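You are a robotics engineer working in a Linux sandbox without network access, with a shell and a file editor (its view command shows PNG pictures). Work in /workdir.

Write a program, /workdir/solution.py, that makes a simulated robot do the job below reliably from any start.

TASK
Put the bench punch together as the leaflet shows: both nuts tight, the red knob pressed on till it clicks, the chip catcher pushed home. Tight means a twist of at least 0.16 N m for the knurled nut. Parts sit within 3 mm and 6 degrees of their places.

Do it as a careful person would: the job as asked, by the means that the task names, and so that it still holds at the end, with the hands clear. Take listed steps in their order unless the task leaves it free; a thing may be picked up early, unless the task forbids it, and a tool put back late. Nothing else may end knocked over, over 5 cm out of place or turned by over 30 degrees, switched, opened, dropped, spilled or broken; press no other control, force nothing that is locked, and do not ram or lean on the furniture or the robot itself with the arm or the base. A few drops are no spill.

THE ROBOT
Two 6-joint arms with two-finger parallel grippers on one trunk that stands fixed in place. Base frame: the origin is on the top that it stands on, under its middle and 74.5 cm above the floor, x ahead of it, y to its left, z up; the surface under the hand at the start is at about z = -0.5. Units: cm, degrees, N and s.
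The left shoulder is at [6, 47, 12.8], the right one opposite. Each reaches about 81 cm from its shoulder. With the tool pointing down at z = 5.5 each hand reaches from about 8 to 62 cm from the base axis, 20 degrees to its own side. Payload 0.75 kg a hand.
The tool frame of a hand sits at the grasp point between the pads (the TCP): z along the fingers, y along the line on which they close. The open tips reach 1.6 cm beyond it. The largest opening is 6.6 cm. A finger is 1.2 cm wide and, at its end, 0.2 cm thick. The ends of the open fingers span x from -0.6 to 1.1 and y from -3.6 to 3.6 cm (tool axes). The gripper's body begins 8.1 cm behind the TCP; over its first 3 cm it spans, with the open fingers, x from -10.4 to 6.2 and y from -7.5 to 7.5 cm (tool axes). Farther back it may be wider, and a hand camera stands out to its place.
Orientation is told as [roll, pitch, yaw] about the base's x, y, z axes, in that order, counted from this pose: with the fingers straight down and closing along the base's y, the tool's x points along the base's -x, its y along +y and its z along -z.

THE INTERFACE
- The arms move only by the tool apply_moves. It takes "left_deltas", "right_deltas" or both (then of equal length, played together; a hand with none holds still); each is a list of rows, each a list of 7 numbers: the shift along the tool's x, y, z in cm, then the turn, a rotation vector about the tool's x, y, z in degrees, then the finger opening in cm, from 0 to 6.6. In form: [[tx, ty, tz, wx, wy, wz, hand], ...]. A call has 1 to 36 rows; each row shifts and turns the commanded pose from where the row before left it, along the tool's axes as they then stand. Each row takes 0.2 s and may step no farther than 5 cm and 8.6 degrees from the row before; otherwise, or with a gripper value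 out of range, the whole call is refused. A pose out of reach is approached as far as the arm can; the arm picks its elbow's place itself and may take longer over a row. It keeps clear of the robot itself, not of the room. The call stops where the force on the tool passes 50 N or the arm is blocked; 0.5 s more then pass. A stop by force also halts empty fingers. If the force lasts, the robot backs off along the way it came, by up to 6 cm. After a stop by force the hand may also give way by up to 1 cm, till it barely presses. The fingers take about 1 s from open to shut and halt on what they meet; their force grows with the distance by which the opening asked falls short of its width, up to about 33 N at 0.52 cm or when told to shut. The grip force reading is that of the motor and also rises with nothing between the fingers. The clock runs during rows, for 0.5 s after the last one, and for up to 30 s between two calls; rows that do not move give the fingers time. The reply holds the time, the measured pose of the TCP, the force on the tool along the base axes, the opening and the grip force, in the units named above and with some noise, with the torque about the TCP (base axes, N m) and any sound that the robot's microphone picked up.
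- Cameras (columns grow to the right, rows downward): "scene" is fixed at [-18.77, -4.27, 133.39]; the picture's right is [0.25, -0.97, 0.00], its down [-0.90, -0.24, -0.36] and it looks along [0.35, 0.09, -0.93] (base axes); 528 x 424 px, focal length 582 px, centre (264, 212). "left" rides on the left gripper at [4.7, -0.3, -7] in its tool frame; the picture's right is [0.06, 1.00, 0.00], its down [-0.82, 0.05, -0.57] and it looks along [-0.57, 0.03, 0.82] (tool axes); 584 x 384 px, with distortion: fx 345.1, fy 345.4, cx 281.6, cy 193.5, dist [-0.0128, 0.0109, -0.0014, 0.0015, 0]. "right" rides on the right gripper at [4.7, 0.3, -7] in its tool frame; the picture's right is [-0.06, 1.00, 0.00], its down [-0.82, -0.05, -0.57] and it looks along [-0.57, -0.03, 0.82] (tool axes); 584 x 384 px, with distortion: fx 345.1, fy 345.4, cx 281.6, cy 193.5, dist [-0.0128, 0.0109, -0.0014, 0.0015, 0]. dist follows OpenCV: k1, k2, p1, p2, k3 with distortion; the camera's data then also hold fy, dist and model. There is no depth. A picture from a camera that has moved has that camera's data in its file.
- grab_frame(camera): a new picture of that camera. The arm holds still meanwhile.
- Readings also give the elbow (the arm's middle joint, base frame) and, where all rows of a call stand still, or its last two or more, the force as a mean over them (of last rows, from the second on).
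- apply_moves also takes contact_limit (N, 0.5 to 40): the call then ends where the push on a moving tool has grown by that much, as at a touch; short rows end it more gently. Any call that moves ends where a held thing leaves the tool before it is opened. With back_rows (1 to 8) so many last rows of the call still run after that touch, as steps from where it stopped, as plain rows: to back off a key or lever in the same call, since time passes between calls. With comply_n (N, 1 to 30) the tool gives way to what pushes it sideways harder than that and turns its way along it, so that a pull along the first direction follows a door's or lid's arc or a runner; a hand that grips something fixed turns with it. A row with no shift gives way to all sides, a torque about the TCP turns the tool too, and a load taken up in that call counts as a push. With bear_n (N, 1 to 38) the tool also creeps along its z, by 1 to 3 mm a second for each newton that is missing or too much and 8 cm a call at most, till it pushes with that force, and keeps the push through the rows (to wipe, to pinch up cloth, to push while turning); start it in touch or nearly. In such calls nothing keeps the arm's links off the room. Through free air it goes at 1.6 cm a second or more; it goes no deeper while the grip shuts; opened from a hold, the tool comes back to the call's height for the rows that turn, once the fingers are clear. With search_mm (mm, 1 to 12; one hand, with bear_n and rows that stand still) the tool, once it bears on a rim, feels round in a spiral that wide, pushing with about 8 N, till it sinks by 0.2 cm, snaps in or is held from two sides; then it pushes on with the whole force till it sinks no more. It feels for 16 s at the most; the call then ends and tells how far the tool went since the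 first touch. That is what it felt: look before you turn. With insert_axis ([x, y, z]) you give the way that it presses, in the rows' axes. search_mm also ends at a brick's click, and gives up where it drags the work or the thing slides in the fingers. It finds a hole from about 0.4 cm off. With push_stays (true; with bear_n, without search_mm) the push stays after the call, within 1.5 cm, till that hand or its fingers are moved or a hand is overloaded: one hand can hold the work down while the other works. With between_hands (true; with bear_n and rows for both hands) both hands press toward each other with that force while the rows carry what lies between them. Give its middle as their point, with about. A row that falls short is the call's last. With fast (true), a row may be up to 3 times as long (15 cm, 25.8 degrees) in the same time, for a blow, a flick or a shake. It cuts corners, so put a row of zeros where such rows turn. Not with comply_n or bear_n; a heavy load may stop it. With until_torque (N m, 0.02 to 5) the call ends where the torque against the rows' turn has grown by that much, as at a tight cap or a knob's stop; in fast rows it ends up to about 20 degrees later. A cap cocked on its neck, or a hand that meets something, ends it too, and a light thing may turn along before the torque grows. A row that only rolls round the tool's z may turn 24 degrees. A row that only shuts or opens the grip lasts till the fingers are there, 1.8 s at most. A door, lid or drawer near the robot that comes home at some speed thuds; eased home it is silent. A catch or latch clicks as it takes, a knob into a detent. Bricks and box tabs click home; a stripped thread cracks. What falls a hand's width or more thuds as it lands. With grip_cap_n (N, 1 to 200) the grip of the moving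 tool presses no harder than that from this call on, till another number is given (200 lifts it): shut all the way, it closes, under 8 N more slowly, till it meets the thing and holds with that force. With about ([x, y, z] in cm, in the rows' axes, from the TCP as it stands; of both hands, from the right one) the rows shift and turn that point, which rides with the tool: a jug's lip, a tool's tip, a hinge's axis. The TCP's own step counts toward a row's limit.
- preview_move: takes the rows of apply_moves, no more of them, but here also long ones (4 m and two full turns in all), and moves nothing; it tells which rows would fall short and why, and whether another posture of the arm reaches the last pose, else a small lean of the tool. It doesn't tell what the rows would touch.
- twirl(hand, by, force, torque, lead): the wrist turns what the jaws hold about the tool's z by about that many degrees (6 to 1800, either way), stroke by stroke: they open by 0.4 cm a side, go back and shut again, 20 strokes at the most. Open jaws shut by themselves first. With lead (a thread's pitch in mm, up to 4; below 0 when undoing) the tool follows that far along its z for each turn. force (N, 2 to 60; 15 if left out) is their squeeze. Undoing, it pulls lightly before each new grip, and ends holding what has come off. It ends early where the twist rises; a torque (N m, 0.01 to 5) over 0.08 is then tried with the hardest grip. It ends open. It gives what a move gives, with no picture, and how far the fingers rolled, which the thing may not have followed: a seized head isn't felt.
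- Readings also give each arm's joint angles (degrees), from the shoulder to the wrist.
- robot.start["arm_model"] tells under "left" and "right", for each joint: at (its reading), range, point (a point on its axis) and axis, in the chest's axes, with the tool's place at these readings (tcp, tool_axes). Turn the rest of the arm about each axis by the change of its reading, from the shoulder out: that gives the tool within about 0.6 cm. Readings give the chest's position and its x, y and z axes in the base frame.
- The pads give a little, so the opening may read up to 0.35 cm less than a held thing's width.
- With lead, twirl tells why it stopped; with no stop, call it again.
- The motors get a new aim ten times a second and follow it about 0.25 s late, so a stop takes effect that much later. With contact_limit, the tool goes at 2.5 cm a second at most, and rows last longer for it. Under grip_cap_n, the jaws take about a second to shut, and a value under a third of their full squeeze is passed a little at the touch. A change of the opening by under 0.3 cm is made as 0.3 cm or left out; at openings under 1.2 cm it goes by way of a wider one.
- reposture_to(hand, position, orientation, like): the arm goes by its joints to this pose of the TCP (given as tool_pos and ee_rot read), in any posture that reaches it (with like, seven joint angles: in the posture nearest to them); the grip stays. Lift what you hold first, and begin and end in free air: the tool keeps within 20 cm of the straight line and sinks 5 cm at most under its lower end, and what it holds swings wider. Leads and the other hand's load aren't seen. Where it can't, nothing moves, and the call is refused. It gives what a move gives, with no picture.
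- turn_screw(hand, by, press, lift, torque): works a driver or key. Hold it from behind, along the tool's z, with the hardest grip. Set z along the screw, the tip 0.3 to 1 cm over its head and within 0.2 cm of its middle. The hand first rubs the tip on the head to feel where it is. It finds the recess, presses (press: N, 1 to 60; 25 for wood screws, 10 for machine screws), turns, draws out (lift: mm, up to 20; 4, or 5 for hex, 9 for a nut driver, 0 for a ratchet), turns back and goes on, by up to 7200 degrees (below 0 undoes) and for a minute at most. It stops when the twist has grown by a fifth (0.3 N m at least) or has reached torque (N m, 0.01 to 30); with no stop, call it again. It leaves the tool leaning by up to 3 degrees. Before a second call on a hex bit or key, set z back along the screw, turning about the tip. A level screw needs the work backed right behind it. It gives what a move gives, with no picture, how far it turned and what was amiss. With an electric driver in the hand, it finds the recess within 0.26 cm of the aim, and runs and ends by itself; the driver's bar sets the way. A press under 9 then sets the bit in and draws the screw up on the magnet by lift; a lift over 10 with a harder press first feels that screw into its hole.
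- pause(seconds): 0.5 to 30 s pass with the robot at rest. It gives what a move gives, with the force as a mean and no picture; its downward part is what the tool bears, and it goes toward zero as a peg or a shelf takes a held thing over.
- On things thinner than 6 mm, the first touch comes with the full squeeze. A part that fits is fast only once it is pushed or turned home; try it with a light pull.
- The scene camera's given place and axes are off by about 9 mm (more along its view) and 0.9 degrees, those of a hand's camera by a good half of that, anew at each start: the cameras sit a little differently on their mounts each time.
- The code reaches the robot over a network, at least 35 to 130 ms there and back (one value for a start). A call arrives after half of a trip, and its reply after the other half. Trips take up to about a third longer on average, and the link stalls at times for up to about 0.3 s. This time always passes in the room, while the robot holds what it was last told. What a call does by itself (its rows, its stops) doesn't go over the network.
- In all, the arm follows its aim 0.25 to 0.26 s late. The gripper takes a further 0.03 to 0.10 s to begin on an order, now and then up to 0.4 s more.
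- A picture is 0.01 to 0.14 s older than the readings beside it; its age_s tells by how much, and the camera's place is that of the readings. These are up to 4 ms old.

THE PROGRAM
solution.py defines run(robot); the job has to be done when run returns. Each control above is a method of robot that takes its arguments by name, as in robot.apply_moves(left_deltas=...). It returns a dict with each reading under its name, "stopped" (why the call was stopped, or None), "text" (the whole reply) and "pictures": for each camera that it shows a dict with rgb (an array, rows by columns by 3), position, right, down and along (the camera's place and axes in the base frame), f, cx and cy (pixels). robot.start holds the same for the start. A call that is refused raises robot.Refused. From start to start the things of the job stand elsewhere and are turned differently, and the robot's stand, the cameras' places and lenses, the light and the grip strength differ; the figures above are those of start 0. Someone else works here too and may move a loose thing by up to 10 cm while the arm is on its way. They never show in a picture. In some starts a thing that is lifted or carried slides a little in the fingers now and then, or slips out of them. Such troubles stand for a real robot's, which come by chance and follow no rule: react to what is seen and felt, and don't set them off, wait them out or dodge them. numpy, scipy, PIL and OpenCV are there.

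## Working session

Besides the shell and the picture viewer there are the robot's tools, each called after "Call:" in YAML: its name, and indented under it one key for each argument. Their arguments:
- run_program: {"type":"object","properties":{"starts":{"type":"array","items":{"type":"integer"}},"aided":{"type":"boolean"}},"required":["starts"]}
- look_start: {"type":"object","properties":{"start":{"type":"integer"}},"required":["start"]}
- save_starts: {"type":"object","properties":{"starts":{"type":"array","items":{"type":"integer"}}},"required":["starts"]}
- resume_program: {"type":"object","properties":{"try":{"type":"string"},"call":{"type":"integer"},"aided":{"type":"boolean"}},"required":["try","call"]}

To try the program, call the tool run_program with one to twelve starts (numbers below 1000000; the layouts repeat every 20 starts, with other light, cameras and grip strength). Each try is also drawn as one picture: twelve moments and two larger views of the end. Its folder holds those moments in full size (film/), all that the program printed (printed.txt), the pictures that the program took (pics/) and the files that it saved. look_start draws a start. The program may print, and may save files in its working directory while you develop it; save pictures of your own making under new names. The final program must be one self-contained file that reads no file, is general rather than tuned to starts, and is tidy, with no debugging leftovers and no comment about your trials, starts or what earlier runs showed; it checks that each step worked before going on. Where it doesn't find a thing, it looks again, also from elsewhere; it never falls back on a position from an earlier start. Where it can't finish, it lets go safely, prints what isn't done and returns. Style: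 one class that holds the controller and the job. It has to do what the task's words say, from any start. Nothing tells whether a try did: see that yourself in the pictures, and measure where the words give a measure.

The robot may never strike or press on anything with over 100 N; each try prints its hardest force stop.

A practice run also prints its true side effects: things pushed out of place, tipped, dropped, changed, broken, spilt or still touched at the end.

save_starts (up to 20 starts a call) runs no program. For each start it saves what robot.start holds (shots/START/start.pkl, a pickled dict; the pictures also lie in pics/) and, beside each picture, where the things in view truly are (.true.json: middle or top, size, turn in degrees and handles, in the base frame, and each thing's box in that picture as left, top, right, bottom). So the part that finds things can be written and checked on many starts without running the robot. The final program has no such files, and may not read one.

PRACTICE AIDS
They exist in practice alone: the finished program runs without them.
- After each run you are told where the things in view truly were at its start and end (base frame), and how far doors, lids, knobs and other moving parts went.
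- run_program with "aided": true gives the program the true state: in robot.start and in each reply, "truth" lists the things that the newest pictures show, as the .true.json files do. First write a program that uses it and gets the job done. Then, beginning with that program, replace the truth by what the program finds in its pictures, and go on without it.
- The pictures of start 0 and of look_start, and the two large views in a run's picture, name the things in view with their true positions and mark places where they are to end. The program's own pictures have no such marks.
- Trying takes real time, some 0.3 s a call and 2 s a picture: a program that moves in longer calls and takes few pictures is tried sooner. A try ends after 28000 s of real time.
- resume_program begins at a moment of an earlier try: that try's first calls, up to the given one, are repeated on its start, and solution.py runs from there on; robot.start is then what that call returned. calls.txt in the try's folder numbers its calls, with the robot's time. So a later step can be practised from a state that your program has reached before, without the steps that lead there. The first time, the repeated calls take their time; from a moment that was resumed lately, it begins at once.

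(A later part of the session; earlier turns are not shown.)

```bash
cd /workdir && cat src/f_move.py src/h_hand.py; cat build.py
```

```text
class PunchAssembler:
    """Drives both arms and puts the bench punch together."""

    def __init__(self, robot):
        self.robot = robot
        self.hands = [Record(name=name, chain=make_chain(robot.start, name), offsets=np.zeros(6), play=np.zeros(6),
                             sag=np.zeros(6), opening=OPEN, held=None) for name in SIDES]
        self.things = [make_thing(kind) for kind in SHAPES if kind not in ROUND]
        self.base = self.all_of("base")[0]
        self.sightings = []
        self.table = -0.5
        self.take_readings(robot.start)
        for hand in self.hands:
            hand.aim = hand.read.copy()
            hand.told_mount = inv(camera_pose(robot.start["pictures"][hand.name])) @ forward(hand.chain, hand.read)
            hand.mount = hand.finger_mount = hand.told_mount

    def all_of(self, *kinds):
        return [thing for thing in self.things if thing.kind in kinds]

    # ------------------------------------------------------------------------ talking to the robot

    def take_readings(self, reply):
        self.reply = reply
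        for hand in self.hands:
            rotation = Rotation.from_euler("xyz", reply[hand.name + "_ee_rot"], degrees=True).as_matrix()
            joints = np.array(reply[hand.name + "_joint angles"])[hand.chain.used] * hand.chain.signs
            finer = inverse(hand.chain, frame(rotation, reply[hand.name + "_tool_pos"]) @ FINGERS_DOWN)
            hand.read = finer if finer is not None and np.abs(finer - joints).max() < 2 else joints
            hand.width = reply[hand.name + "_width"]

    def joints(self, hand):
        return hand.read + hand.offsets

    def tool(self, hand):
        return forward(hand.chain, self.joints(hand))

    def other(self, hand):
        return self.hands[self.hands[0] is hand]

    def send(self, hand, aims, touching=False, **options):
        """Play a row for each of the aims, which are joint angles as the motors count them.

        A joint lags its aim by its play within the friction, which follows from the aims, and by its sag under
        weight, which is learned from every move in free air.
        """
        pose, rows = forward(hand.chain, hand.aim), []
        for aim in aims:
            goal = forward(hand.chain, aim)
            step = to_twist(inv(pose) @ goal)
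            for left in range(int(max(norm(step[:3]) / 4.8, norm(step[3:]) / 8.4)) + 1, 0, -1):
                following = blend(pose, goal, 1 / left)
                rows.append([*np.round(to_twist(inv(pose) @ following), 6).tolist(), float(hand.opening)])
                pose = following
            hand.play, hand.aim = np.clip(hand.play + aim - hand.aim, -FRICTION_LAG, FRICTION_LAG), np.array(aim)
        for first in range(0, len(rows), 36):
            self.take_readings(self.robot.apply_moves(**{hand.name + "_deltas": rows[first:first + 36]}, **options))
            if self.reply["stopped"] or "out of reach" in self.reply["text"]:
                hand.aim, hand.play = hand.read.copy(), np.clip(-hand.sag, -FRICTION_LAG, FRICTION_LAG)
                return False
        if not touching:
            hand.sag = hand.aim - hand.read - hand.play
        return True

    def set_opening(self, hand, opening):
        hand.opening = float(np.clip(opening, 0, OPEN))
        self.send(hand, [hand.aim] * 2)

    # ------------------------------------------------------------------------ reach and clearance

    def solve(self, hand, pose):
        """Joint angles for a pose of the tool, or None unless it lies comfortably within reach."""
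        joints = inverse(hand.chain, pose)
        if joints is None or joints[2] < 30 or joints[4] < 12 or abs(joints[3]) > 110:
            return None
        read = joints - hand.offsets
        return joints if np.all((read > hand.chain.limits[:, 0] + 4) & (read < hand.chain.limits[:, 1] - 4)) else None

    def arm_spheres(self, hand, joints, spheres):
        frames = link_frames(hand.chain, joints)
        links = [frames[a][:3, 3] + share * (frames[a + 1][:3, 3] - frames[a][:3, 3])
                 for a, share in ((2, 0.8), (2, 0.6), (2, 0.4), (2, 0.2), (2, 0))]
        return np.vstack([apply(frames[-1], spheres[:, :3]), links]), np.r_[spheres[:, 3], [4.0] * len(links)]

    def clearances(self, hand, path, opening, load=None, ignore=()):
        """For each set of joint angles, the room around each sphere of the arm and of a load (thing, grip)."""
        spheres = gripper_spheres(opening, inv(hand.mount)[:3, 3])
        if load:
            points = load[0].shape.points
            points = apply(load[1], points[::1 + len(points) // 90])
            spheres = np.vstack([spheres, np.c_[points, np.zeros(len(points))]])
        placed = [self.arm_spheres(hand, joints, spheres) for joints in path]
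        centres, radii = np.vstack([centre for centre, _ in placed]), placed[0][1]
        room = self.room_at(centres, [*ignore, *(load[:1] if load else ())])
        partner = self.other(hand)
        others, sizes = self.arm_spheres(partner, self.joints(partner),
                                         gripper_spheres(partner.width, inv(partner.mount)[:3, 3]))
        room = np.minimum(room, (cdist(centres, others) - sizes).min(1) - ARM_GAP)
        return room.reshape(len(path), -1) - radii

    def room_at(self, points, ignore=()):
        """Distance from points to the table, the robot's stand and all things known to lie about."""
        room = np.minimum(points[:, 2] - self.table, distance_to(STAND, points))
        for thing in self.things:
            if thing.pose is not None and not any(thing is skipped for skipped in ignore):
                local = apply(inv(thing.pose), points)
                near = np.all((local > thing.shape.low - 8) & (local < thing.shape.high + 8), axis=1)
                if near.any():
                    room[near] = np.minimum(room[near], distance_to(thing.shape, local[near]))
        return room

    def load_of(self, hand):
        return (hand.held, hand.grip) if hand.held else None

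    # ------------------------------------------------------------------------ moving

    def raised(self, hand, joints, height):
        """Joint angles with the tool at least so high above the table, drawn in where the reach needs it."""
        pose = forward(hand.chain, joints)
        rise = self.table + height - pose[2, 3]
        if rise <= 0:
            return joints
        inward = unit((hand.chain.shoulder - pose[:3, 3]) * [1, 1, 0])
        for pull in (0, 0.15, 0.3, 0.5):
            higher = self.solve(hand, shift(rise * (EZ + pull * inward)) @ pose)
            if higher is not None and np.abs(higher - joints).max() < 90:
                return higher
        return joints - np.eye(6)[1] * rise / max(norm(pose[:3, 3] - hand.chain.shoulder), 30) / DEG

    def leg(self, hand, a, b, pace):
        """Joint angles from a to b in rows of at most about pace cm, easing in and out."""
        ends = [forward(hand.chain, joints)[:3, 3] for joints in (a, (a + b) / 2, b)]
        length = max(norm(np.diff(ends, axis=0), axis=1).sum(), 0.4 * np.abs(b - a).max())
        shares = np.linspace(0, 1, int(1.3 * length / pace + np.sqrt(length / pace)) + 2)[1:]
        return [a + (b - a) * (share - 0.8 * np.sin(2 * np.pi * share) / (2 * np.pi)) for share in shares]

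    def route(self, hand, goal):
        """Corner points of the lowest way to the goal that keeps clear of everything, or None."""
        start, best = self.joints(hand), (-0.3, None)
        for height, folded in itertools.product((0, 7, 11, 15, 19, 23, 28), (0, 1)):
            corners = [start, self.raised(hand, start, height), self.raised(hand, goal, height), goal]
            if folded:
                middle = (corners[1] + corners[2]) / 2
                corners.insert(2, self.raised(hand, middle + [0, -18, 26, 0, -8, 0], height))
            path = [start] + [joints for a, b in zip(corners, corners[1:]) for joints in self.leg(hand, a, b, 2.0)]
            room = self.clearances(hand, path, hand.width, self.load_of(hand)).min(1)
            gone = np.r_[0, np.cumsum(np.abs(np.diff(path, axis=0)).max(1))]
            wanted = np.minimum(TRAVEL_GAP, np.minimum(room[0] + 0.04 * gone, room[-1] + 0.04 * (gone[-1] - gone)) - 0.1)
            spare = (room - wanted).min()
            if spare >= 0:
                return corners
            best = max(best, (spare, corners), key=lambda option: option[0])
        return best[1]

    def travel(self, hand, goal):
        corners = self.route(hand, goal)
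        if corners is None:
            raise RuntimeError("no clear way for the %s arm" % hand.name)
        path = [joints for a, b in zip(corners, corners[1:]) if np.abs(b - a).max() > 1e-6
                for joints in self.leg(hand, a, b, 2.8 if hand.held else 3.8)]
        if path and not self.follow(hand, path):
            raise RuntimeError("the %s arm was stopped on its way" % hand.name)

    def park(self, hand):
        goal = np.array([12 * SIDES[hand.name], -22, 105, 0, 90, 0.0])
        if np.abs(self.joints(hand) - goal)[:3].max() > 5:
            goal[5] = np.clip(self.joints(hand)[5], -90, 90)
            self.travel(hand, goal)

    def follow(self, hand, path, **options):
        """Take the joints through true angles, allowing for their sag and friction."""
        aims, play, last = [], hand.play, self.joints(hand)
        for joints in path:
            way = np.clip((joints - last) / 0.12, -1, 1)
            play = play + way ** 2 * (np.sign(way) * FRICTION_LAG - play)
            last = np.where(np.abs(way) == 1, joints, last)
            aims.append(joints - hand.offsets + hand.sag + play)
        return self.send(hand, aims + aims[-1:], **options)

    def reach(self, hand, pose):
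        joints = inverse(hand.chain, pose)
        if joints is None:
            raise RuntimeError("out of the %s arm's reach" % hand.name)
        return joints

    def glide(self, hand, pose, pace=1.0, **options):
        """Move the tool straight from where it truly is to a pose, by pace cm a row."""
        here = self.tool(hand)
        count = int(norm(pose[:3, 3] - here[:3, 3]) / pace) + 1
        return self.follow(hand, [self.reach(hand, blend(here, pose, (row + 1) / count)) for row in range(count)], **options)

    def sneak(self, hand, pose, away):
        """Come to a pose exactly: from a little way off, with every joint turning one way only, in ever shorter steps."""
        goal = self.reach(hand, pose)
        way = goal - self.reach(hand, shift(away) @ pose)
        way = np.where(way < 0, -1, 1) * np.maximum(np.abs(way), RUN_UP)
        self.follow(hand, np.linspace(self.joints(hand), goal - 1.3 * way, 4)[1:])
        for share in (0.75, 0.3, 0):
            start = self.joints(hand)
            rest = goal - share * way - start
            ahead = rest * way <= 0
            lag = np.where(ahead, hand.play, np.sign(way) * FRICTION_LAG) + hand.sag - hand.offsets
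            aims = list(np.linspace(start, start + rest * ~ahead, 6)[1:] + lag)
            self.send(hand, aims + aims[-1:])
            log("    sneak", apply(self.tool(hand) - pose, PADS), (self.joints(hand) - goal + share * way) * np.sign(way))  #dbg

    # ------------------------------------------------------------------------ planning grips

    def grip_for(self, part, pitch, spin):
        """The pose of a part in the tool frame when the fingers come at it pitched against its axis."""
        return shift(PADS * [part.kind != "nut", 1, 1]) @ turn(EY, 180 + pitch) @ turn(EZ, spin) @ inv(shift(HOLDS[part.kind][0]))

    def hold_cost(self, hand, part, tool, away):
        """How awkward it is to hold a part with the tool at a pose and to shift it by away; infinite if impossible."""
        path = [self.solve(hand, pose) for pose in (tool, tool @ shift(0, 0, -1.5), tool @ shift(0, 0, -3),
                                                    shift(away / 2) @ tool, shift(away) @ tool)]
        if any(joints is None for joints in path):
            return np.inf
        width = HOLDS[part.kind][1]
        room = np.minimum(self.clearances(hand, path, width + LEEWAY, ignore=[part]).min(0),
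                          self.clearances(hand, path[:1], width, ignore=[part])[0])
        wanted = 0.4 + 0.07 * (1.5 - gripper_spheres(width, PADS * 0 - 7)[:, 2])
        margin = min((room[:len(wanted)] / wanted).min(), room[len(wanted):].min() / 2, 1)
        if margin < 0.1:
            return np.inf
        stretch = max(0, 50 - min(joints[2] for joints in path)) / 20
        return (4 * (1 - margin) ** 2 + (angle_between(tool[:3, 2], -EZ) / 40) ** 2 + stretch ** 2
                + 0.3 * (path[0][5] / 170) ** 2)

    def best_hold(self, hand, part, pose, grip, away):
        """The least awkward tool pose that has a part, held by a grip, at a pose or its like: (cost, tool pose)."""
        turns = HOLDS[part.kind][2] if part.kind != "catcher" else (0,)
        tools = [pose @ turn(EZ, angle) @ inv(grip) for angle in turns]
        return min([(self.hold_cost(hand, part, tool, away), tool) for tool in tools if tool[2, 2] < -0.4]
                   + [(np.inf, None)], key=lambda option: option[0])

    # ------------------------------------------------------------------------ handling

    def pick(self, hand, part, tool, grip):
        width = HOLDS[part.kind][1]
        hand.opening = width + LEEWAY
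        self.travel(hand, self.solve(hand, tool @ shift(0, 0, -3)))
        self.sneak(hand, tool, -1.5 * tool[:3, 2])
        self.set_opening(hand, 0)
        log("gripped", part.kind, hand.width, width, self.reply[hand.name + "_finger_force"])  #dbg
        hand.held, hand.grip, part.pose = part, grip, None
        self.glide(hand, shift(0, 0, 3) @ self.tool(hand))
        self.check_grip(hand, self.look(hand))

    def check_grip(self, hand, view):
        """See how the part sits between the fingers."""
        part = hand.held
        view.blockers = []
        guess = inv(shift(PADS)) @ hand.grip
        found = fit_pose(shift(PADS), [(view, part, hand.mount, guess)], [0.2, 0.05, 0.2, 1.5, 5, 1.0], (12, 8, 5, 3, 2, 2))
        log("in hand", part.kind, found.share, found.count, to_twist(inv(shift(PADS)) @ found.pose))  #dbg
        hand.grip = found.pose @ guess

    def gauge(self, hand):
        """Look at the held part and the base together; returns the base's pose as this arm finds it here."""
        view = self.look(hand)
        self.check_grip(hand, view)
        found = self.fit(self.base, [view], self.base.pose, [0.1] * 3 + [0.3] * 3, (6, 4, 2, 2))
        log("gauge", found.share, found.count, to_twist(inv(self.base.pose) @ found.pose))  #dbg
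        return found.pose

    def let_go(self, hand):
        part, hand.held = hand.held, None
        part.pose = self.tool(hand) @ hand.grip
        self.set_opening(hand, HOLDS[part.kind][1] + LEEWAY)
        self.glide(hand, self.tool(hand) @ shift(0, 0, -3))
"""build.py            -> final solution.py (no debug lines)
   build.py dev [exp]  -> solution.py with logging, run() taken from dev/<exp>.py"""
import sys,glob
def text(dev):
    s=''.join(open(f).read() for f in sorted(glob.glob('/workdir/src/*.py')))
    if dev: return "import os,sys;os.environ['OPENBLAS_NUM_THREADS']='1';sys.path.insert(0,'/workdir/dev');import dbg;from dbg import log;"+s
    return ''.join(l for l in s.splitlines(True) if not l.rstrip().endswith('#dbg'))
if __name__=='__main__':
    dev=len(sys.argv)>1
    s=text(dev)
    if dev: s+='\n\n'+open('/workdir/dev/%s.py'%(sys.argv[2] if len(sys.argv)>2 else 'x_full')).read()
    compile(s,'solution.py','exec');open('/workdir/solution.py','w').write(s);print(len(s.splitlines()),'lines')
```

```bash
cd /workdir && cat src/g_see.py
```

```text
    # ------------------------------------------------------------------------ looking

    def look(self, hand):
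        picture = self.robot.grab_frame(camera=hand.name)["pictures"][hand.name]
        view = make_view(picture)
        view.hand, view.read = hand, inverse(hand.chain, camera_pose(picture) @ hand.told_mount)
        view.load = self.load_of(hand)
        if view.read is None:
            view.read = hand.read
        mask_fingers(view, hand.finger_mount, hand.width)
        return view

    def camera(self, view):
        """The pose of the bench in a view's camera frame."""
        if view.hand is None:
            return view.fixed
        return view.hand.mount @ inv(forward(view.hand.chain, view.read + view.hand.offsets))

    def stance(self, hand, point, lean, roll, spin):
        """An orientation of the tool at a point: leaning away from the shoulder and sideways, spun about itself."""
        return turn(EZ, heading(point - hand.chain.shoulder)) @ turn(EX, roll) @ turn(EY, 180 - lean) @ turn(EZ, spin)

    def effort(self, hand, joints):
        return np.abs(joints - self.joints(hand)).max() / 100

    def look_at(self, hand, point, distance, cost, ignore=()):
        """Take a picture of a point from the free place with the least cost(line of sight, tool pose), if any."""
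        options, lens = [], inv(hand.mount)
        for angles in itertools.product((-10, 5, 20, 35, 50), (-20, 0, 20), range(-160, 161, 20)):
            pose = self.stance(hand, point, *angles)
            pose = shift(point - apply(pose @ lens, EZ * distance)) @ pose
            joints = self.solve(hand, pose)
            if joints is not None:
                options.append((cost((pose @ lens)[:3, 2], pose) + self.effort(hand, joints), joints, pose @ lens))
        for _, joints, eye in sorted(options, key=lambda option: option[0]):
            sight_line = point + np.outer(np.arange(2.5, distance, 0.5), -eye[:3, 2])
            if (self.room_at(sight_line, ignore).min() > 0.3
                    and self.clearances(hand, [joints], hand.width, self.load_of(hand)).min() > TRAVEL_GAP
                    and self.route(hand, joints) is not None):
                self.travel(hand, joints)
                return [self.look(hand)]
        return []

    def fit(self, thing, views, pose, spread, reaches=(8, 5, 3, 2, 2)):
        sightings = []
        for view in views:
            camera = self.camera(view)
            view.blockers = [(other, inv(camera @ other.pose)) for other in self.things if other.pose is not None]
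            if view.load:
                view.blockers.append((view.load[0], inv(view.hand.mount @ view.load[1])))
            sightings.append((view, thing, camera, np.eye(4)))
        found = fit_pose(pose, sightings, spread, reaches)
        found.merit = found.count * (1 - 0.4 / max(found.share, 0.01)) * thing.shape.spacing
        return found

    def match(self, shape, views, poses, offsets, blur, detail=70):
        """Try each pose at all offsets; returns (score, pose at its best offset) with the best first."""
        cameras, ranking = [self.camera(view) for view in views], []
        for pose in poses:
            sums, counts = np.zeros((2, len(offsets)))
            for view, camera in zip(views, cameras):
                placed, steps = camera @ pose, offsets @ camera[:3, :3].T
                middles = apply(placed, shape.middle) + steps
                ahead = np.all(np.abs(middles[:, :2]) < middles[:, 2:] * [1.0, 0.75], axis=1)
                if ahead.any():
                    points, tangents = outline(shape, apply(inv(placed), -steps[ahead].mean(0)))
                    chosen = np.linspace(0, len(points) - 1, detail).astype(int)
                    fits, seen = match_shifts(view, apply(placed, points[chosen]), tangents[chosen] @ placed[:3, :3].T,
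                                              steps[ahead], blur)
                    sums[ahead] += fits
                    counts[ahead] += seen
            scores = sums / (counts + 0.5 * detail * np.sqrt(len(views)))
            ranking.append((scores.max(), shift(offsets[scores.argmax()]) @ pose))
        return sorted(ranking, key=lambda entry: -entry[0])

    # ------------------------------------------------------------------------ calibration

    def calibrate_mount(self, hand):
        """Find where the camera really sits from the fingers in its picture."""
        fingers, view = finger_edges(hand.width), make_view(self.robot.start["pictures"][hand.name])
        told, offsets = hand.told_mount, lattice(span(1.6, 0.08), span(1.6, 0.08), span(2.4, 0.2))
        fits, _ = match_shifts(view, apply(told, fingers.shape.points[::3]),
                               fingers.shape.tangents[::3] @ told[:3, :3].T, offsets, 2.5)
        hand.mount = hand.finger_mount = fit_pose(shift(offsets[fits.argmax()]) @ told,
                                                  [(view, fingers, np.eye(4), np.eye(4))], [0.4] * 3 + [0.3] * 3).pose

    def sight(self, thing, view, guesses, reaches=(10, 6, 4, 3, 2, 2)):
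        """Note where one picture shows a fixture, as a clue to the errors of the joints' readings."""
        self.sightings = [old for old in self.sightings if old.view is not view or old.thing is not thing]
        found = max((self.fit(thing, [view], guess, [1.5] * 3 + [4] * 3, reaches) for guess in guesses),
                    key=lambda fit: fit.count * fit.share)
        log("sight", thing.kind, view.hand.name, found.share, found.count)  #dbg
        if found.share > 0.45 and found.count > 70:
            noise = found.covariance + np.diag([0.05] * 3 + [0.15] * 3) ** 2
            self.sightings.append(Record(thing=thing, view=view, seen=self.camera(view) @ found.pose,
                                         whiten=inv(np.linalg.cholesky(noise))))
            if thing.pose is None:
                thing.pose = shift(found.pose[:2, 3], self.table) @ turn(EZ, heading(found.pose[:3, 0]))

    def adjust(self):
        """Solve for the joint offsets, camera mounts, table height and fixture poses that explain all sightings."""
        fixtures = self.all_of(*FIXTURES)
        spread = np.r_[np.tile([2.0] * 6 + [0.05] * 3 + [0.3] * 3, 2), 1.0, [100.0] * 3 * len(fixtures)]
        for tolerance in (100, 30, 10, 4, 4, 4):
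            strayed = np.hstack([np.r_[hand.offsets, to_twist(inv(hand.finger_mount) @ hand.mount)] for hand in self.hands]
                                + [self.table + 0.5, np.zeros(3 * len(fixtures))])
            slopes, gaps = [np.diag(1 / spread)], [-strayed / spread]
            for sighting in self.sightings:
                hand, pose = sighting.view.hand, sighting.thing.pose
                *frames, tool = link_frames(hand.chain, sighting.view.read + hand.offsets)
                slope, arm, place = np.zeros((6, len(spread))), 12 * (hand is self.hands[1]), 25 + 3 * FIXTURES.index(sighting.thing.kind)
                for joint, (link, axis) in enumerate(zip(frames, JOINT_AXES)):
                    slope[:, arm + joint] = -adjoint(inv(pose) @ link)[:, 3 + axis]
                slope[:, arm + 6:arm + 12] = adjoint(inv(pose) @ tool)
                slope[[2, 0, 1, 5], [24, place, place + 1, place + 2]] = 1
                gap = sighting.whiten @ to_twist(inv(hand.mount @ inv(tool) @ pose) @ sighting.seen)
                sighting.error = norm(gap)
                weight = (1 + (sighting.error / tolerance) ** 2) ** -0.5
                slopes.append(weight * sighting.whiten @ slope)
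                gaps.append(weight * gap)
            step = np.linalg.lstsq(np.vstack(slopes), np.hstack(gaps), rcond=None)[0]
            for hand, change in zip(self.hands, step[:24].reshape(2, 12)):
                hand.offsets, hand.mount = hand.offsets + change[:6], hand.mount @ from_twist(change[6:])
            self.table += step[24]
            for thing, (x, y, yaw) in zip(fixtures, step[25:].reshape(-1, 3)):
                if thing.pose is not None:
                    thing.pose = thing.pose @ from_twist([x, y, step[24], 0, 0, yaw])

    def calibrate_arm(self, hand):
        """Look at the base from many sides and learn from it how far the joints are from their readings."""
        base, middle, views = self.base, np.array([28, 0, self.table]), []
        for distance, *angles in ((38, 25, 0, 150), (29, 20, 20, 100), (30, 5, 0, 40), (34, 5, -20, -20),
                                  (26, 25, 20, -80), (24, 40, -15, -150)):
            point = middle if base.pose is None else apply(base.pose, EZ * DECK_Z)
            wish = self.stance(hand, point, *np.multiply(angles, (1, -SIDES[hand.name], -SIDES[hand.name])))
            for view in self.look_at(hand, point, distance, lambda _, pose: 9 * norm((pose - wish)[:3, :3]), [base]):
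                if base.pose is None:
                    poses, reach = [shift(middle) @ turn(EZ, yaw) for yaw in range(0, 360, 5)], 16
                else:
                    poses, reach = [base.pose @ turn(EZ, yaw) for yaw in span(12, 4)], 6
                ranking = self.match(base.shape, [view], poses, lattice(span(reach, 0.5), span(reach, 0.5)), 3, 200)
                self.sight(base, view, [pose for _, pose in ranking[:reach // 2]])
                self.adjust()
                views.append(view)
        if base.pose is None:
            raise RuntimeError("the base was not found")
        for view in views:
            self.sight(base, view, [base.pose], (5, 3, 2, 2))
        self.adjust()
        log("calibrated", hand.name, hand.offsets, self.table, np.array([s.error for s in self.sightings]))  #dbg
        return views

    # ------------------------------------------------------------------------ finding things

    def floor_at(self, points):
        """The height of what lies under each point: the table, a board, the base or a flat part."""
        heights = np.full(len(points), self.table)
        for thing in self.all_of(*FIXTURES, *FLAT):
            if thing.pose is not None:
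                local = apply(inv(thing.pose), np.c_[points[:, :2], heights])[:, :2]
                for box in thing.shape.boxes:
                    inside = np.all((local > box[:2, 0]) & (local < box[:2, 1]), axis=1)
                    top = local @ thing.pose[2, :2] + thing.pose[2, 2] * box[2, 1] + thing.pose[2, 3]
                    heights = np.where(inside, np.maximum(heights, top), heights)
        return heights

    def views_of(self, point, views, most):
        """The views that show a point best: near, and with its surroundings in the picture."""
        ranking = []
        for view in views:
            local = apply(self.camera(view), point + lattice(span(1.5, 1.5), span(1.5, 1.5)))
            view.blockers = [(thing, inv(self.camera(view) @ thing.pose))
                             for thing in self.all_of("base", "leaflet") if thing.pose is not None]
            ranking.append((in_sight(view, local).mean() ** 2 / norm(local[4]), view))
        return [view for worth, view in sorted(ranking, key=lambda entry: -entry[0])[:most] if worth > 0.008]

    def warmth(self, thing, views, pose):
        """How much redder than blue the top of a thing would be at a pose: near 1 for yellow and red, 0 for grey."""
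        low, high = thing.shape.low * 0.6, thing.shape.high * 0.6
        points = lattice(np.linspace(low[0], high[0], 7), np.linspace(low[1], high[1], 3), [high[2]])
        colours = [np.ones((1, 3))]
        for view in views:
            local = apply(self.camera(view) @ pose, points)
            colours.append(sample(view.rgb, project(view, local))[in_sight(view, local, thing)])
        red, _, blue = np.vstack(colours).T
        return np.median((red - blue) / (red + 10))

    def find_flat(self, thing, views):
        """Search the views for a board or a flat part, at any place and turned any way."""
        thing.pose, board = None, thing.kind in BOARDS
        turns = range(0, 180 if thing.kind in ("bar", "guide") else 360, 4)
        offsets = lattice(np.arange(8, 58, 0.7), span(56, 0.7), self.table + np.array([0] if board else [0.5, 1.6]))
        near, fits = lattice(span(0.9, 0.3), span(0.9, 0.3), span(0 if board else 0.9, 0.3)), []
        for _, pose in self.match(thing.shape, views, [turn(EZ, yaw) for yaw in turns], offsets, 4, 80)[:5]:
            rolls = [pose @ about(thing.shape.middle, turn(EX, roll)) for roll in span(0 if board else 30, 10)]
            pose = self.match(thing.shape, views, rolls, near, 3, 160)[0][1]
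            fits.append(self.fit(thing, views, pose, [1] * 3 + [0.2 if board else 6] * 2 + [4]))
            if thing.kind == "bar":
                fits[-1].merit *= self.warmth(thing, views, fits[-1].pose) > 0.4
        best = max(fits, key=lambda fit: fit.merit)
        log("flat", thing.kind, best.share, best.merit, best.pose[:3, 3], self.warmth(thing, views, best.pose))  #dbg
        if best.merit > 8:
            thing.pose = best.pose

    def strange_edges(self, views, grid, opaque):
        """How thick the edges that no known thing explains lie around each point; opaque things explain all on them."""
        votes, counts = np.zeros((2, len(grid)))
        known = [thing for thing in self.things if thing.pose is not None]
        for view in views:
            camera = self.camera(view)
            edge_field(view, 3)
            edges = norm(np.float32(view.fields[0]), axis=2) ** 2 / 1e4
            view.blockers = []
            for thing in known:
                for pixel in visible_edges(view, thing, camera @ thing.pose)[1]:
                    cv2.circle(edges, np.round(pixel).astype(int).tolist(), 5, 0, -1)
            rows, columns = np.nonzero(edges)
            rays = np.c_[columns, rows, np.ones(len(rows))] @ inv(view.lens).T * 90
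            solids = [(STAND, np.eye(4))] + [(thing.shape, thing.pose) for thing in known if thing.kind in opaque]
            for shape, pose in solids:
                back = inv(camera @ pose)
                covered = hidden_by(shape, apply(back, rays), back[:3, 3], 0.35)
                edges[rows[covered], columns[covered]] = 0
            local = apply(camera, grid)
            view.blockers = [(thing, inv(camera @ thing.pose)) for thing in known if thing.kind in ("base", "leaflet")]
            seen = in_sight(view, local) & (norm(local, axis=1) < 45)
            thick = cv2.GaussianBlur(edges, (0, 0), 8)
            votes += seen * (sample(thick, project(view, local)) - np.median(thick)) * view.lens[0, 0] / np.maximum(local[:, 2], 20)
            counts += seen
        return votes / (counts + 0.7)

    def identify(self, views, spot, reach=1.05):
        """Which round part the views show at a spot, and how it lies; None if there is none."""
        views, fits = self.views_of(spot, views, 4), []
        if not views:
            return None
        floors = np.unique(np.round(self.floor_at(spot + lattice(span(1.6, 0.8), span(1.6, 0.8))), 1))[:3]
        offsets = lattice(spot[0] + span(reach, 0.17), spot[1] + span(reach, 0.17), floors)
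        blur = 2 if norm(apply(self.camera(views[0]), spot)) > 20 else 3
        for kind, rests in RESTS.items():
            part = make_thing(kind)
            poses = [resting(part.shape, turn(EZ, 360 * i / count) @ turn(EY, tilt)) for tilt, count in rests for i in range(count)]
            for _, pose in self.match(part.shape, views, poses, offsets, blur, 48)[:4]:
                fits.append(self.fit(part, views, pose, [0.5] * 3 + [10, 10, 0.01], (6, 4, 3, 2, 2)))
                fits[-1].kind = kind
        fits.sort(key=lambda fit: -fit.merit)
        dbg.fits = fits  #dbg
        return fits[0]
```

```bash
cd /workdir && cat dev/dbg.py dev/v.py dev/t_sur.py dev/t_id.py dev/x_data.py dev/x_aid.py dev/x_res.py
```

```text
import os,pickle,time,numpy as np,cv2
cv2.setNumThreads(1)
_S={'A':None,'n':0}
def fmt(a):
    if isinstance(a,(float,np.floating)): return '%.2f'%a
    if isinstance(a,np.ndarray): return '['+' '.join('%.2f'%x for x in a.ravel())+']'
    return str(a)
def log(*a):
    A=_S['A'];t=A.reply['time'] if A else 0
    line='%4d %5.0f %4.0f '%(_S['n'],t,time.process_time())+' '.join(fmt(x) for x in a)
    if _S.get('echo'): print(line)
    else: open('log.txt','a').write(line+'\n')
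def state(A):
    ix=lambda t:None if t is None else [o is t for o in A.things].index(True)
    return dict(table=A.table,things=[{k:v for k,v in vars(t).items() if k not in('shape','views')} for t in A.things],
        hands=[{**{k:v for k,v in vars(h).items() if k not in('held',)},'held':ix(h.held)} for h in A.hands])
def restore(A,s):
    A.table=s['table']
    mk=type(A).__init__.__globals__['make_thing'];A.things=[mk(d['kind']) for d in s['things']];A.base=A.all_of('base')[0]
    for t,d in zip(A.things,s['things']): vars(t).update(d)
    for h,d in zip(A.hands,s['hands']):
        vars(h).update(d);h.held=None if d['held'] is None else A.things[d['held']]
def keep(A,hand,picture): pass
class Spy:
    """records every call with the controller's state before it"""
    def __init__(s,robot,first=None):
        s.r=robot;s.start=robot.start;s.Refused=robot.Refused;s.truth={}
        s.f=open('calls.pkl','wb');pickle.dump(dict(n=0,name='start',reply=robot.start,first=first),s.f);s.last=robot.start.get('truth')
    def __getattr__(s,name):
        def call(**kw):
            st=pickle.dumps(state(_S['A'])) if _S['A'] else None
            r=getattr(s.r,name)(**kw);_S['n']+=1
            if r.get('truth'): s.last=r['truth']
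            q=dict(r);q['pictures']={c:{k:v for k,v in p.items() if k!='rgb'} for c,p in (r.get('pictures') or {}).items()}
            pickle.dump(dict(n=_S['n'],name=name,kw=kw,reply=q,state=st),s.f);s.f.flush()
            extra=[l for l in r['text'].split('\n') if l.strip() and not l.startswith(('left_','right_','chest','time')) and 'joints allow' not in l]
            if name!='grab_frame' and (extra or r['stopped']): log('  >>',name,r['stopped'],' / '.join(extra)[:400])
            return r
        return call
def calls(d):
    o=[]
    with open(d+'/calls.pkl','rb') as f:
        while True:
            try:o.append(pickle.load(f))
            except Exception:return o
KIND={'bench punch base':'base','chip catcher':'catcher','guide block':'guide','press bar':'bar','die bush':'bush','punch spring':'spring','cutter pin':'pin','knurled nut':'nut','palm knob':'knob','punch parts board':'parts board','punch bar board':'bar board','punch leaflet':'leaflet'}
def resume(robot,cls,run,n):
    """controller as it stood after call n of an earlier run"""
    C=calls('/workdir/runs/'+run);now=robot.start
    first=C[0].get('first') or C[0]['reply']
    spy=Spy(robot,first);spy.start=first;A=cls(spy)
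    c=([c for c in C if c['n']==n+1] or C[-1:])[0];restore(A,pickle.loads(c['state']))
    A.take_readings([c for c in C if c['n']<=n and 'left_tool_pos' in c['reply']][-1]['reply']);_S['A']=A;_S['n']=n
    return A
import sys,pickle,glob; sys.path.insert(0,'/workdir'); sys.path.insert(0,'/workdir/dev')
import numpy as np, cv2
from mont import mont
from lib0 import *
np.set_printoptions(precision=3,suppress=True,linewidth=170)
def load(n,k=0):
    return pickle.load(open(sorted(glob.glob(f'/workdir/runs/{n:03d}_*/data.pkl'))[k],'rb'))
def show(ims,cols=3,scale=1.0,rot=True,out='/workdir/tmp/a.png',gamma=0.7,labels=None):
    o=[]
    for k,i in enumerate(ims):
        i=(255*(np.asarray(i)/255.)**gamma).astype(np.uint8)
        if rot: i=np.ascontiguousarray(i[::-1,::-1])
        if labels is not None: cv2.putText(i,str(labels[k]),(2,14),0,0.5,(255,255,0),1)
        o.append(i)
    mont(o,out,cols,scale)
def src():
    import build
    t=build.text(True);open('/workdir/tmp/built.py','w').write(t);g={}
    exec(compile(t,'/workdir/tmp/built.py','exec'),g)
    return {k:v for k,v in g.items() if not k.startswith('__')}
def draw(view,pix,box=None,zoom=2,colors=((255,0,0),(0,255,0),(0,255,255),(255,0,255),(255,255,0))):
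    im=np.clip(view.rgb,0,255).astype(np.uint8)
    if box is not None:
        x0,y0,w,h=[int(b) for b in box]
        im=cv2.copyMakeBorder(im,1000,1000,1000,1000,cv2.BORDER_CONSTANT)[y0+1000:y0+1000+h,x0+1000:x0+1000+w]
    else: x0=y0=0
    im=cv2.resize(im,None,fx=zoom,fy=zoom,interpolation=cv2.INTER_CUBIC)
    for k,P in enumerate(pix):
        for u,v in P:
            u=int(round((u-x0+.5)*zoom-.5));v=int(round((v-y0+.5)*zoom-.5))
            if 0<=u<im.shape[1] and 0<=v<im.shape[0]: im[v:v+1+(zoom>=2),u:u+1+(zoom>=2)]=colors[k%len(colors)]
    return im
class Still:
    Refused=ValueError
    def __init__(s,start): s.start=start
def at(run,n,G):
    """controller as it stood before call n"""
    import dbg
    C=dbg.calls('/workdir/runs/'+run);first=C[0].get('first') or C[0]['reply']
    A=G['PunchAssembler'](Still(first));c=[c for c in C if c['n']==n][0];dbg.restore(A,pickle.loads(c['state']));dbg._S['echo']=True
    return A,c,C
def replay(run,G,upto=None):
    """controller (state at the end or before call upto) and all hand views of a run; view.n = call number"""
    import dbg,os
    C=dbg.calls('/workdir/runs/'+run);first=C[0].get('first') or C[0]['reply']
    A=G['PunchAssembler'](Still(first));dbg._S['echo']=True
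    c=[c for c in C if c.get('state') and (upto is None or c['n']<=upto)][-1];dbg.restore(A,pickle.loads(c['state']))
    files=[f for f in sorted(glob.glob(f'/workdir/runs/{run}/pics/*.png'),key=lambda f:int(os.path.basename(f).split('_')[0])) if not os.path.basename(f).startswith('000_')]
    grabs=[c for c in C if c['name']=='grab_frame'];files=files[len(files)-len(grabs):] if C[0].get('first') else files
    class V(dict):
        def __missing__(s,n):
            c,f=s.idx[n];cam=c['kw']['camera'];p=dict(c['reply']['pictures'][cam]);p['rgb']=cv2.imread(f)[:,:,::-1]
            v=G['make_view'](p);v.n=n;v.file=f;v.picture=p;v.hand=None;v.load=None;v.fixed=np.linalg.inv(G['camera_pose'](p))
            if cam!='scene':
                st=pickle.loads(c['state'])['hands'][cam=='right'];h=A.hands[cam=='right']
                v.hand,v.read,v.width=h,G['inverse'](h.chain,G['camera_pose'](p)@h.told_mount),st['width']
                v.load=None if st['held'] is None else (A.things[st['held']],st['grip'])
                G['mask_fingers'](v,h.finger_mount,st['width'])
            s[n]=v;return v
    views=V();views.idx={c['n']:(c,f) for c,f in zip(grabs,files)}
    return A,views,C
def closeups(run):
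    """[(kind, seed point, [call numbers of views])] and the survey's call numbers"""
    import dbg
    C=dbg.calls('/workdir/runs/'+run);g=[c['n'] for c in C if c['name']=='grab_frame' and c['kw']['camera']!='scene']
    sc=[c['n'] for c in C if c['name']=='grab_frame' and c['kw']['camera']=='scene'][-1];out=[]
    for l in open(f'/workdir/runs/{run}/log.txt'):
        w=l.replace('[','').replace(']','').split()
        if len(w)>6 and w[3]=='VIEW' and int(w[5]): out.append((w[4],np.array(w[6:9],float),[n for n in g if n<=int(w[0])][-int(w[5]):]))
    return out,[n for n in g if n<sc],sc
def crop(A,G,v,p,pix=(),size=5.5,out=200):
    q=G['apply'](A.camera(v),p);c=G['project'](v,q);w=int(size*345/q[2]);return cv2.resize(draw(v,pix,(c[0]-w/2,c[1]-w/2,w,w),out/w),(out,out),interpolation=cv2.INTER_NEAREST)
from v import *
import dbg,time
G=src();globals().update(G);ims=[]
for k in map(int,sys.argv[1:]):
    run='011_start%d'%k;A,V,C=replay(run,G);cl,sv,sc=closeups(run);views=[V[n] for n in sv];old={t.kind:t.pose for t in A.things}
    A.things=[t for t in A.things if t.kind not in ROUND]
    for t in A.all_of(*FLAT,*BOARDS): t.pose=None
    dbg._S['echo']=False;t0=time.time()
    for v in views: A.sight(A.base,v,[A.base.pose])
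    dbg._S['echo']=True
    for t in A.all_of(*BOARDS): A.find_flat(t,views)
    dbg._S['echo']=False
    for it in range(2):
        for t in A.all_of(*BOARDS):
            t.pose=shift(t.pose[:2,3],A.table)@turn(EZ,heading(t.pose[:3,0]))
            for v in views: A.sight(t,v,[t.pose],(10,6,4,3,2,2) if it==0 else (4,3,2))
        A.adjust()
    print('sightings',[(s.thing.kind[:3]+s.view.hand.name[0]+'%.0f'%s.error) for s in A.sightings if s.error>3],len(A.sightings))
    dbg._S['echo']=True
    for kind in FLAT: A.find_flat(A.all_of(kind)[0],views);print('     true',old[kind][:3,3])
    t1=time.time()
    grid=lattice(np.arange(2,60,.4),span(58,.4));grid[:,2]=A.floor_at(grid)+.9
    votes=A.strange_edges(views,grid,('base','leaflet',*FLAT));im=np.uint8(np.clip(votes.reshape(145,-1)*200,0,255));ims.append(np.dstack([im]*3))
    for i in range(14):
        s=grid[votes.argmax()];f=A.identify(views,s);w=votes.max();votes[norm((grid-s)[:,:2],axis=1)<1.6]=0
        if f is None: continue
        ok=f.merit>10
        print('   %.2f'%w,s[:2],'%-6s %3.0f s%.2f m%4.1f'%(f.kind,angle_between(f.pose[:3,2],EZ),f.share,f.merit),'d%.1f'%norm((apply(f.pose,SHAPES[f.kind].middle)-s)[:2]),'| %s %.1f'%[(x.kind,x.merit) for x in dbg.fits if x.kind!=f.kind][0])
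        if ok: A.things.append(make_thing(f.kind,f.pose));votes[distance_to(SHAPES[f.kind],apply(inv(f.pose),grid))<1]=0
    print(k,'time',t1-t0,time.time()-t1)
show(ims,2,2.3,gamma=1)
from v import *
import dbg,time
G=src();globals().update(G);ims=[];lab=[]
for k in map(int,sys.argv[1:]):
    run='011_start%d'%k;A,V,C=replay(run,G)
    for t in A.things:
        if t.kind in ROUND: t.pose=None
    for kind,p,ns in closeups(run)[0]:
        if kind not in ROUND: continue
        t0=time.time();f=A.identify([V[n] for n in ns],p,1.5)
        if f is None: continue
        o=[x for x in dbg.fits if x.kind!=f.kind or (f.kind!='spring' and angle_between(x.pose[:3,2],f.pose[:3,2])>25)][0]
        d=lambda f:'%-6s %3.0f s%.2f m%4.1f'%(f.kind,angle_between(f.pose[:3,2],EZ),f.share,f.merit)
        print(k,'%-6s'%kind,'->',d(f),'low %.2f'%(apply(f.pose,SHAPES[f.kind].points)[:,2].min()-A.table),'|',d(o),'%.1fs'%(time.time()-t0),'' if kind==f.kind else '<<<')
import json,traceback
def from_truth(A,k):
    L=json.load(open(f'/workdir/shots/{k%20}/pics/000_scene.true.json'))['things']
    b=[t for t in L if t['name']=='bench punch base'][0]
    B=shift(b['centre'][:2],b['foot_top_z'][0])@turn(EZ,b['yaw'])
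    log('base err',to_twist(inv(B)@A.base.pose))
    W=A.base.pose@inv(B);W=shift(A.base.pose[:3,3]-B[:3,3])
    for t in L:
        kind=dbg.KIND[t['name']]
        if kind=='base': continue
        th=[x for x in A.all_of(kind) if x.pose is None][0];th.tilt=t['tilt']
        th.pose=W@shift(t['centre'][:2],t['foot_top_z'][0])@turn(EZ,t['yaw'])
        if kind=='leaflet': th.pose=th.pose@shift(0,-9.65,0.2)@turn(EX,61)

def run(robot):
    robot=dbg.Spy(robot);A=PunchAssembler(robot);dbg._S['A']=A;k=int(os.getcwd().split('start')[-1])
    try:
        for h in A.hands: A.calibrate_mount(h)
        for h in A.hands:
            A.park(A.other(h));A.calibrate_arm(h);s=SIDES[h.name]
            for x,y in ((15,14),(28,14),(41,14),(41,27),(28,27),(15,27),(20,38),(30,40),(41,40)):
                v=A.look_at(h,np.array([x,y*s,A.table]),29,lambda s,p:6*abs(s[2]+.9));log('VIEW survey',len(v))
        A.park(h);robot.grab_frame(camera='scene')
        from_truth(A,k)
        for h in A.hands[::-1]:
            A.park(A.other(h))
            for part in A.all_of(*(SMALL if h.name=='right' else ('guide','bar','knob','catcher'))):
                c=apply(part.pose,[0,0,1.5 if part.kind=='pin' else .8]);d=15 if part.kind in SMALL+('knob',) else 24
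                views=A.look_at(h,c,d,lambda s,p:3*abs(s[2]+.75),[part])
                if views:
                    s0=inv(A.camera(views[0]))[:3,2]
                    views+=A.look_at(h,c,d,lambda s,p:3*abs(s[2]+.75)+5*max(0,s@s0-.7),[part])
                log('VIEW',part.kind,len(views),c)
    except Exception: log(traceback.format_exc());print('EXC')
import json,traceback
def from_truth(A,k):
    L=json.load(open(f'/workdir/shots/{k%20}/pics/000_scene.true.json'))['things']
    b=[t for t in L if t['name']=='bench punch base'][0]
    B=shift(b['centre'][:2],b['foot_top_z'][0])@turn(EZ,b['yaw'])
    log('base err',to_twist(inv(B)@A.base.pose))
    W=A.base.pose@inv(B);W=shift(A.base.pose[:3,3]-B[:3,3])
    for t in L:
        kind=dbg.KIND[t['name']]
        if kind=='base': continue
        th=[x for x in A.all_of(kind) if x.pose is None][0];th.tilt=t['tilt']
        th.pose=W@shift(t['centre'][:2],t['foot_top_z'][0])@turn(EZ,t['yaw'])
        if kind=='leaflet': th.pose=th.pose@shift(0,-9.65,0.2)@turn(EX,61)
def relook(A,h,part):
    c=apply(part.pose,HOLDS[part.kind][0]);h.opening=OPEN
    d=14 if part.kind in SMALL else 24
    views=A.look_at(h,c,d,lambda s,p:3*abs(s[2]+.75),[part])
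    s0=inv(A.camera(views[0]))[:3,2]
    views+=A.look_at(h,c,d,lambda s,p:3*abs(s[2]+.75)+5*max(0,s@s0-.7),[part])
    r=A.match(part.shape,views,[part.pose],lattice(span(.8,.08),span(.8,.08),span(.2,.1)),2)
    f=A.fit(part,views,r[0][1],[.3]*3+[3,3,3 if part.kind not in SMALL+('knob',) else .01],(4,3,2,2))
    log('relook',part.kind,r[0][0],f.share,f.count,to_twist(inv(part.pose)@f.pose));part.pose=f.pose
def truth(A,kind):
    return [(np.round(apply(inv(A.base.pose),t['centre']),2).tolist(),t['tilt']) for t in A.robot.last or [] if dbg.KIND[t['name']]==kind]
def fetch(A,part,place,entry):
    seat=A.base.pose@shift(place);best=(np.inf,)
    h=min(A.hands,key=lambda h:norm(h.chain.shoulder-part.pose[:3,3]))
    A.park(A.other(h));relook(A,h,part)
    for pitch in range(-45,46,15):
        g=A.grip_for(part,pitch,0)
        c1,t1=A.best_hold(h,part,part.pose,g,EZ*3)
        if c1>best[0] or t1 is None: continue
        c2,t2=A.best_hold(h,part,seat,g,EZ*(entry+1.5))
        if c1+c2<best[0]: best=(c1+c2,pitch,g,t1,t2)
    log('plan',part.kind,best[:2]);_,_,g,t1,t2=best
    A.pick(h,part,t1,g)
    return h,inv(A.base.pose)@t2@g
def mate(A,h,part,seat,entry,offs=()):
    ends=[(s*POST_X,0,0) for s in PAIR] if part.kind in('guide','bar') else [(0,0,0)]
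    over=entry+(3.2 if part.kind=='pin' else 1.5)
    A.travel(h,A.solve(h,A.base.pose@seat@shift(0,0,over)@inv(h.grip)))
    base=A.gauge(h)
    def now(): return inv(base@seat)@A.tool(h)@h.grip
    def rep(t): log('   ',t,apply(now(),ends)-EZ*entry,to_twist(now())[3:],np.array(A.reply[h.name+'_wrist_force']))
    for k in range(len(offs)+12):
        o=offs[k] if k<len(offs) else (0,0)
        goal=lambda z:base@seat@shift(o[0],o[1],entry+z)@inv(h.grip)
        log('peck',k,o)
        for z in ((2.6,1.6) if part.kind=='pin' and not k else ())+(.9,.55,.25):
            A.glide(h,goal(z));rep(z)
        if len(o)>2:
            A.send(h,[h.aim]*3,bear_n=o[2],search_mm=4);rep('search');h.aim=h.read.copy()
            A.send(h,[h.aim]*2);rep('after')
        else:
            A.glide(h,goal(-.45),.3);rep('down')
        base=A.gauge(h);rep('seen');log('truth',truth(A,part.kind))
        if k>=len(offs) and apply(now(),ends)[:,2].max()<entry-.25: break
    else: log('FAILED')
    while now()[2,3]>1.5:
        z=now()[2,3];A.glide(h,goal(z-1.4-entry),.5);rep('slide')
        if now()[2,3]>z-.3: break
    A.glide(h,goal(-entry-.1),.4);rep('home');base=A.gauge(h);rep('seen')
def run(robot):
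    robot=dbg.Spy(robot);A=PunchAssembler(robot);dbg._S['A']=A;k=int(os.getcwd().split('start')[-1])
    L,R=A.hands
    try:
        for h in A.hands: A.calibrate_mount(h)
        for h in A.hands:
            A.park(A.other(h));A.calibrate_arm(h)
        from_truth(A,k)
        for n,(kind,place,entry) in enumerate(STEPS[:8]):
            part=min([t for t in A.all_of(kind) if t.seat is None],key=lambda t:t.tilt)
            h,seat=fetch(A,part,place,entry)
            mate(A,h,part,seat,entry,[(.1,0),(0,.1),(-.2,0),(0,-.2)] if n==1 else [(.2,.1,5)] if n==0 and k==13 else ())
            A.let_go(h);part.seat=seat;A.look(h);log('PLACED',kind,truth(A,kind))
    except Exception: log(traceback.format_exc());print('EXC')
import json,traceback
def from_truth(A,k):
    L=json.load(open(f'/workdir/shots/{k%20}/pics/000_scene.true.json'))['things']
    b=[t for t in L if t['name']=='bench punch base'][0]
    B=shift(b['centre'][:2],b['foot_top_z'][0])@turn(EZ,b['yaw'])
    log('base err',to_twist(inv(B)@A.base.pose))
    W=A.base.pose@inv(B);W=shift(A.base.pose[:3,3]-B[:3,3])
    for t in L:
        kind=dbg.KIND[t['name']]
        if kind=='base': continue
        th=[x for x in A.all_of(kind) if x.pose is None][0];th.tilt=t['tilt']
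        th.pose=W@shift(t['centre'][:2],t['foot_top_z'][0])@turn(EZ,t['yaw'])
        if kind=='leaflet': th.pose=th.pose@shift(0,-9.65,0.2)@turn(EX,61)
def relook(A,h,part):
    c=apply(part.pose,HOLDS[part.kind][0]);h.opening=OPEN
    d=14 if part.kind in SMALL else 24
    views=A.look_at(h,c,d,lambda s,p:3*abs(s[2]+.75),[part])
    s0=inv(A.camera(views[0]))[:3,2]
    views+=A.look_at(h,c,d,lambda s,p:3*abs(s[2]+.75)+5*max(0,s@s0-.7),[part])
    r=A.match(part.shape,views,[part.pose],lattice(span(.8,.08),span(.8,.08),span(.2,.1)),2)
    f=A.fit(part,views,r[0][1],[.3]*3+[3,3,3 if part.kind not in SMALL+('knob',) else .01],(4,3,2,2))
    log('relook',part.kind,r[0][0],f.share,f.count,to_twist(inv(part.pose)@f.pose));part.pose=f.pose
def truth(A,kind):
    return [(np.round(apply(inv(A.base.pose),t['centre']),2).tolist(),t['tilt']) for t in A.robot.last or [] if dbg.KIND[t['name']]==kind]

def fetch(A,part,place,entry,pitches=range(-45,46,15),away=None):
    seat=A.base.pose@shift(place);best=(np.inf,)
    h=min(A.hands,key=lambda h:norm(h.chain.shoulder-part.pose[:3,3]))
    A.park(A.other(h));relook(A,h,part)
    for pitch in pitches:
      for spin in ((90,270) if part.kind=='catcher' else (0,)):
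        g=A.grip_for(part,pitch,spin)
        c1,t1=A.best_hold(h,part,part.pose,g,EZ*3)
        if c1>best[0] or t1 is None: continue
        c2,t2=A.best_hold(h,part,seat,g,EZ*(entry+1.5) if away is None else away)
        log('opt',pitch,spin,c1,c2)
        if c1+c2<best[0]: best=(c1+c2,pitch,g,t1,t2)
    log('plan',part.kind,best[:2]);_,_,g,t1,t2=best
    A.pick(h,part,t1,g)
    return h,inv(A.base.pose)@t2@g
def run(robot):
    k=int(os.getcwd().split('start')[-1].split('_')[0])
    A=dbg.resume(robot,PunchAssembler,'009_start%d'%k,{15:302,27:324,7:402}[k])
    for h in A.hands: h.play=np.clip(h.aim-h.read,-FRICTION_LAG,FRICTION_LAG);h.sag=h.aim-h.read-h.play
    def now(): return inv(A.base.pose@seat)@A.tool(h)@h.grip
    def rep(t): log('   ',t,to_twist(now()),np.array(A.reply[h.name+'_wrist_force']),h.aim-h.read)
    def see(): A.look(h);log('truth',[(kk,truth(A,kk)) for kk in ('base','bar',part.kind)])
    goal=lambda z,y=0:A.base.pose@seat@shift(0,y,z)@inv(h.grip)
    for kind,place,entry in STEPS[8:9]+STEPS[10:]:
      try:
        part=min([t for t in A.all_of(kind) if t.seat is None],key=lambda t:t.tilt)
        if kind=='nut':
            h,seat=fetch(A,part,place,entry,[0])
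            A.travel(h,A.solve(h,goal(entry+1.8)));A.gauge(h)
            for i in range(4): A.sneak(h,goal(entry+.15),EZ);rep('sneaked')
            see();A.glide(h,goal(entry-.7),.08,touching=True);rep('down');see()
            for i in range(4):
                A.take_readings(A.robot.twirl(hand=h.name,by=360 if i==0 else 1800,lead=1.25,torque=.3));rep('twirled');see()
                if A.reply['stopped']: break
            h.aim=h.read.copy();h.opening=h.width;A.send(h,[h.aim]*2);rep('still');A.let_go(h);see()
        if kind=='knob':
            h,seat=fetch(A,part,place,entry)
            A.travel(h,A.solve(h,goal(entry+1.8)));A.gauge(h)
            for i in range(3): A.sneak(h,goal(entry+.2),EZ);rep('sneaked')
            see();A.glide(h,goal(entry-.7),.08,touching=True);rep('down');see()
            for f in (8,16,24,32):
                A.send(h,[h.aim]*4,touching=True,bear_n=f);rep('bear %d'%f);see()
                if 'click' in A.reply['text']: break
            h.aim=h.read.copy();A.let_go(h);see()
        if kind=='catcher':
            h,seat=fetch(A,part,place,entry,away=-A.base.pose[:3,1]*entry)
            A.travel(h,A.solve(h,goal(2.5,-8.5)));A.gauge(h)
            A.sneak(h,goal(.1,-6.8),EZ);rep('sneaked');see()
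            for y in (-5.5,-4,-2,-1,0,.7,1.4):
                A.glide(h,goal(.05,y),.25,touching=True);rep(y);see()
            A.let_go(h);see()
        part.seat=seat
      except Exception: log(traceback.format_exc());print('EXC')
    for h in A.hands: A.park(h)
    for h in A.hands:
        h.opening=OPEN
        for d in (1,-1): A.look_at(h,apply(A.base.pose,[0,0,6]),24,lambda s,p:3*abs(s[2]+.4)-3*d*s@A.base.pose[:3,1],A.things)
        A.park(h)
```

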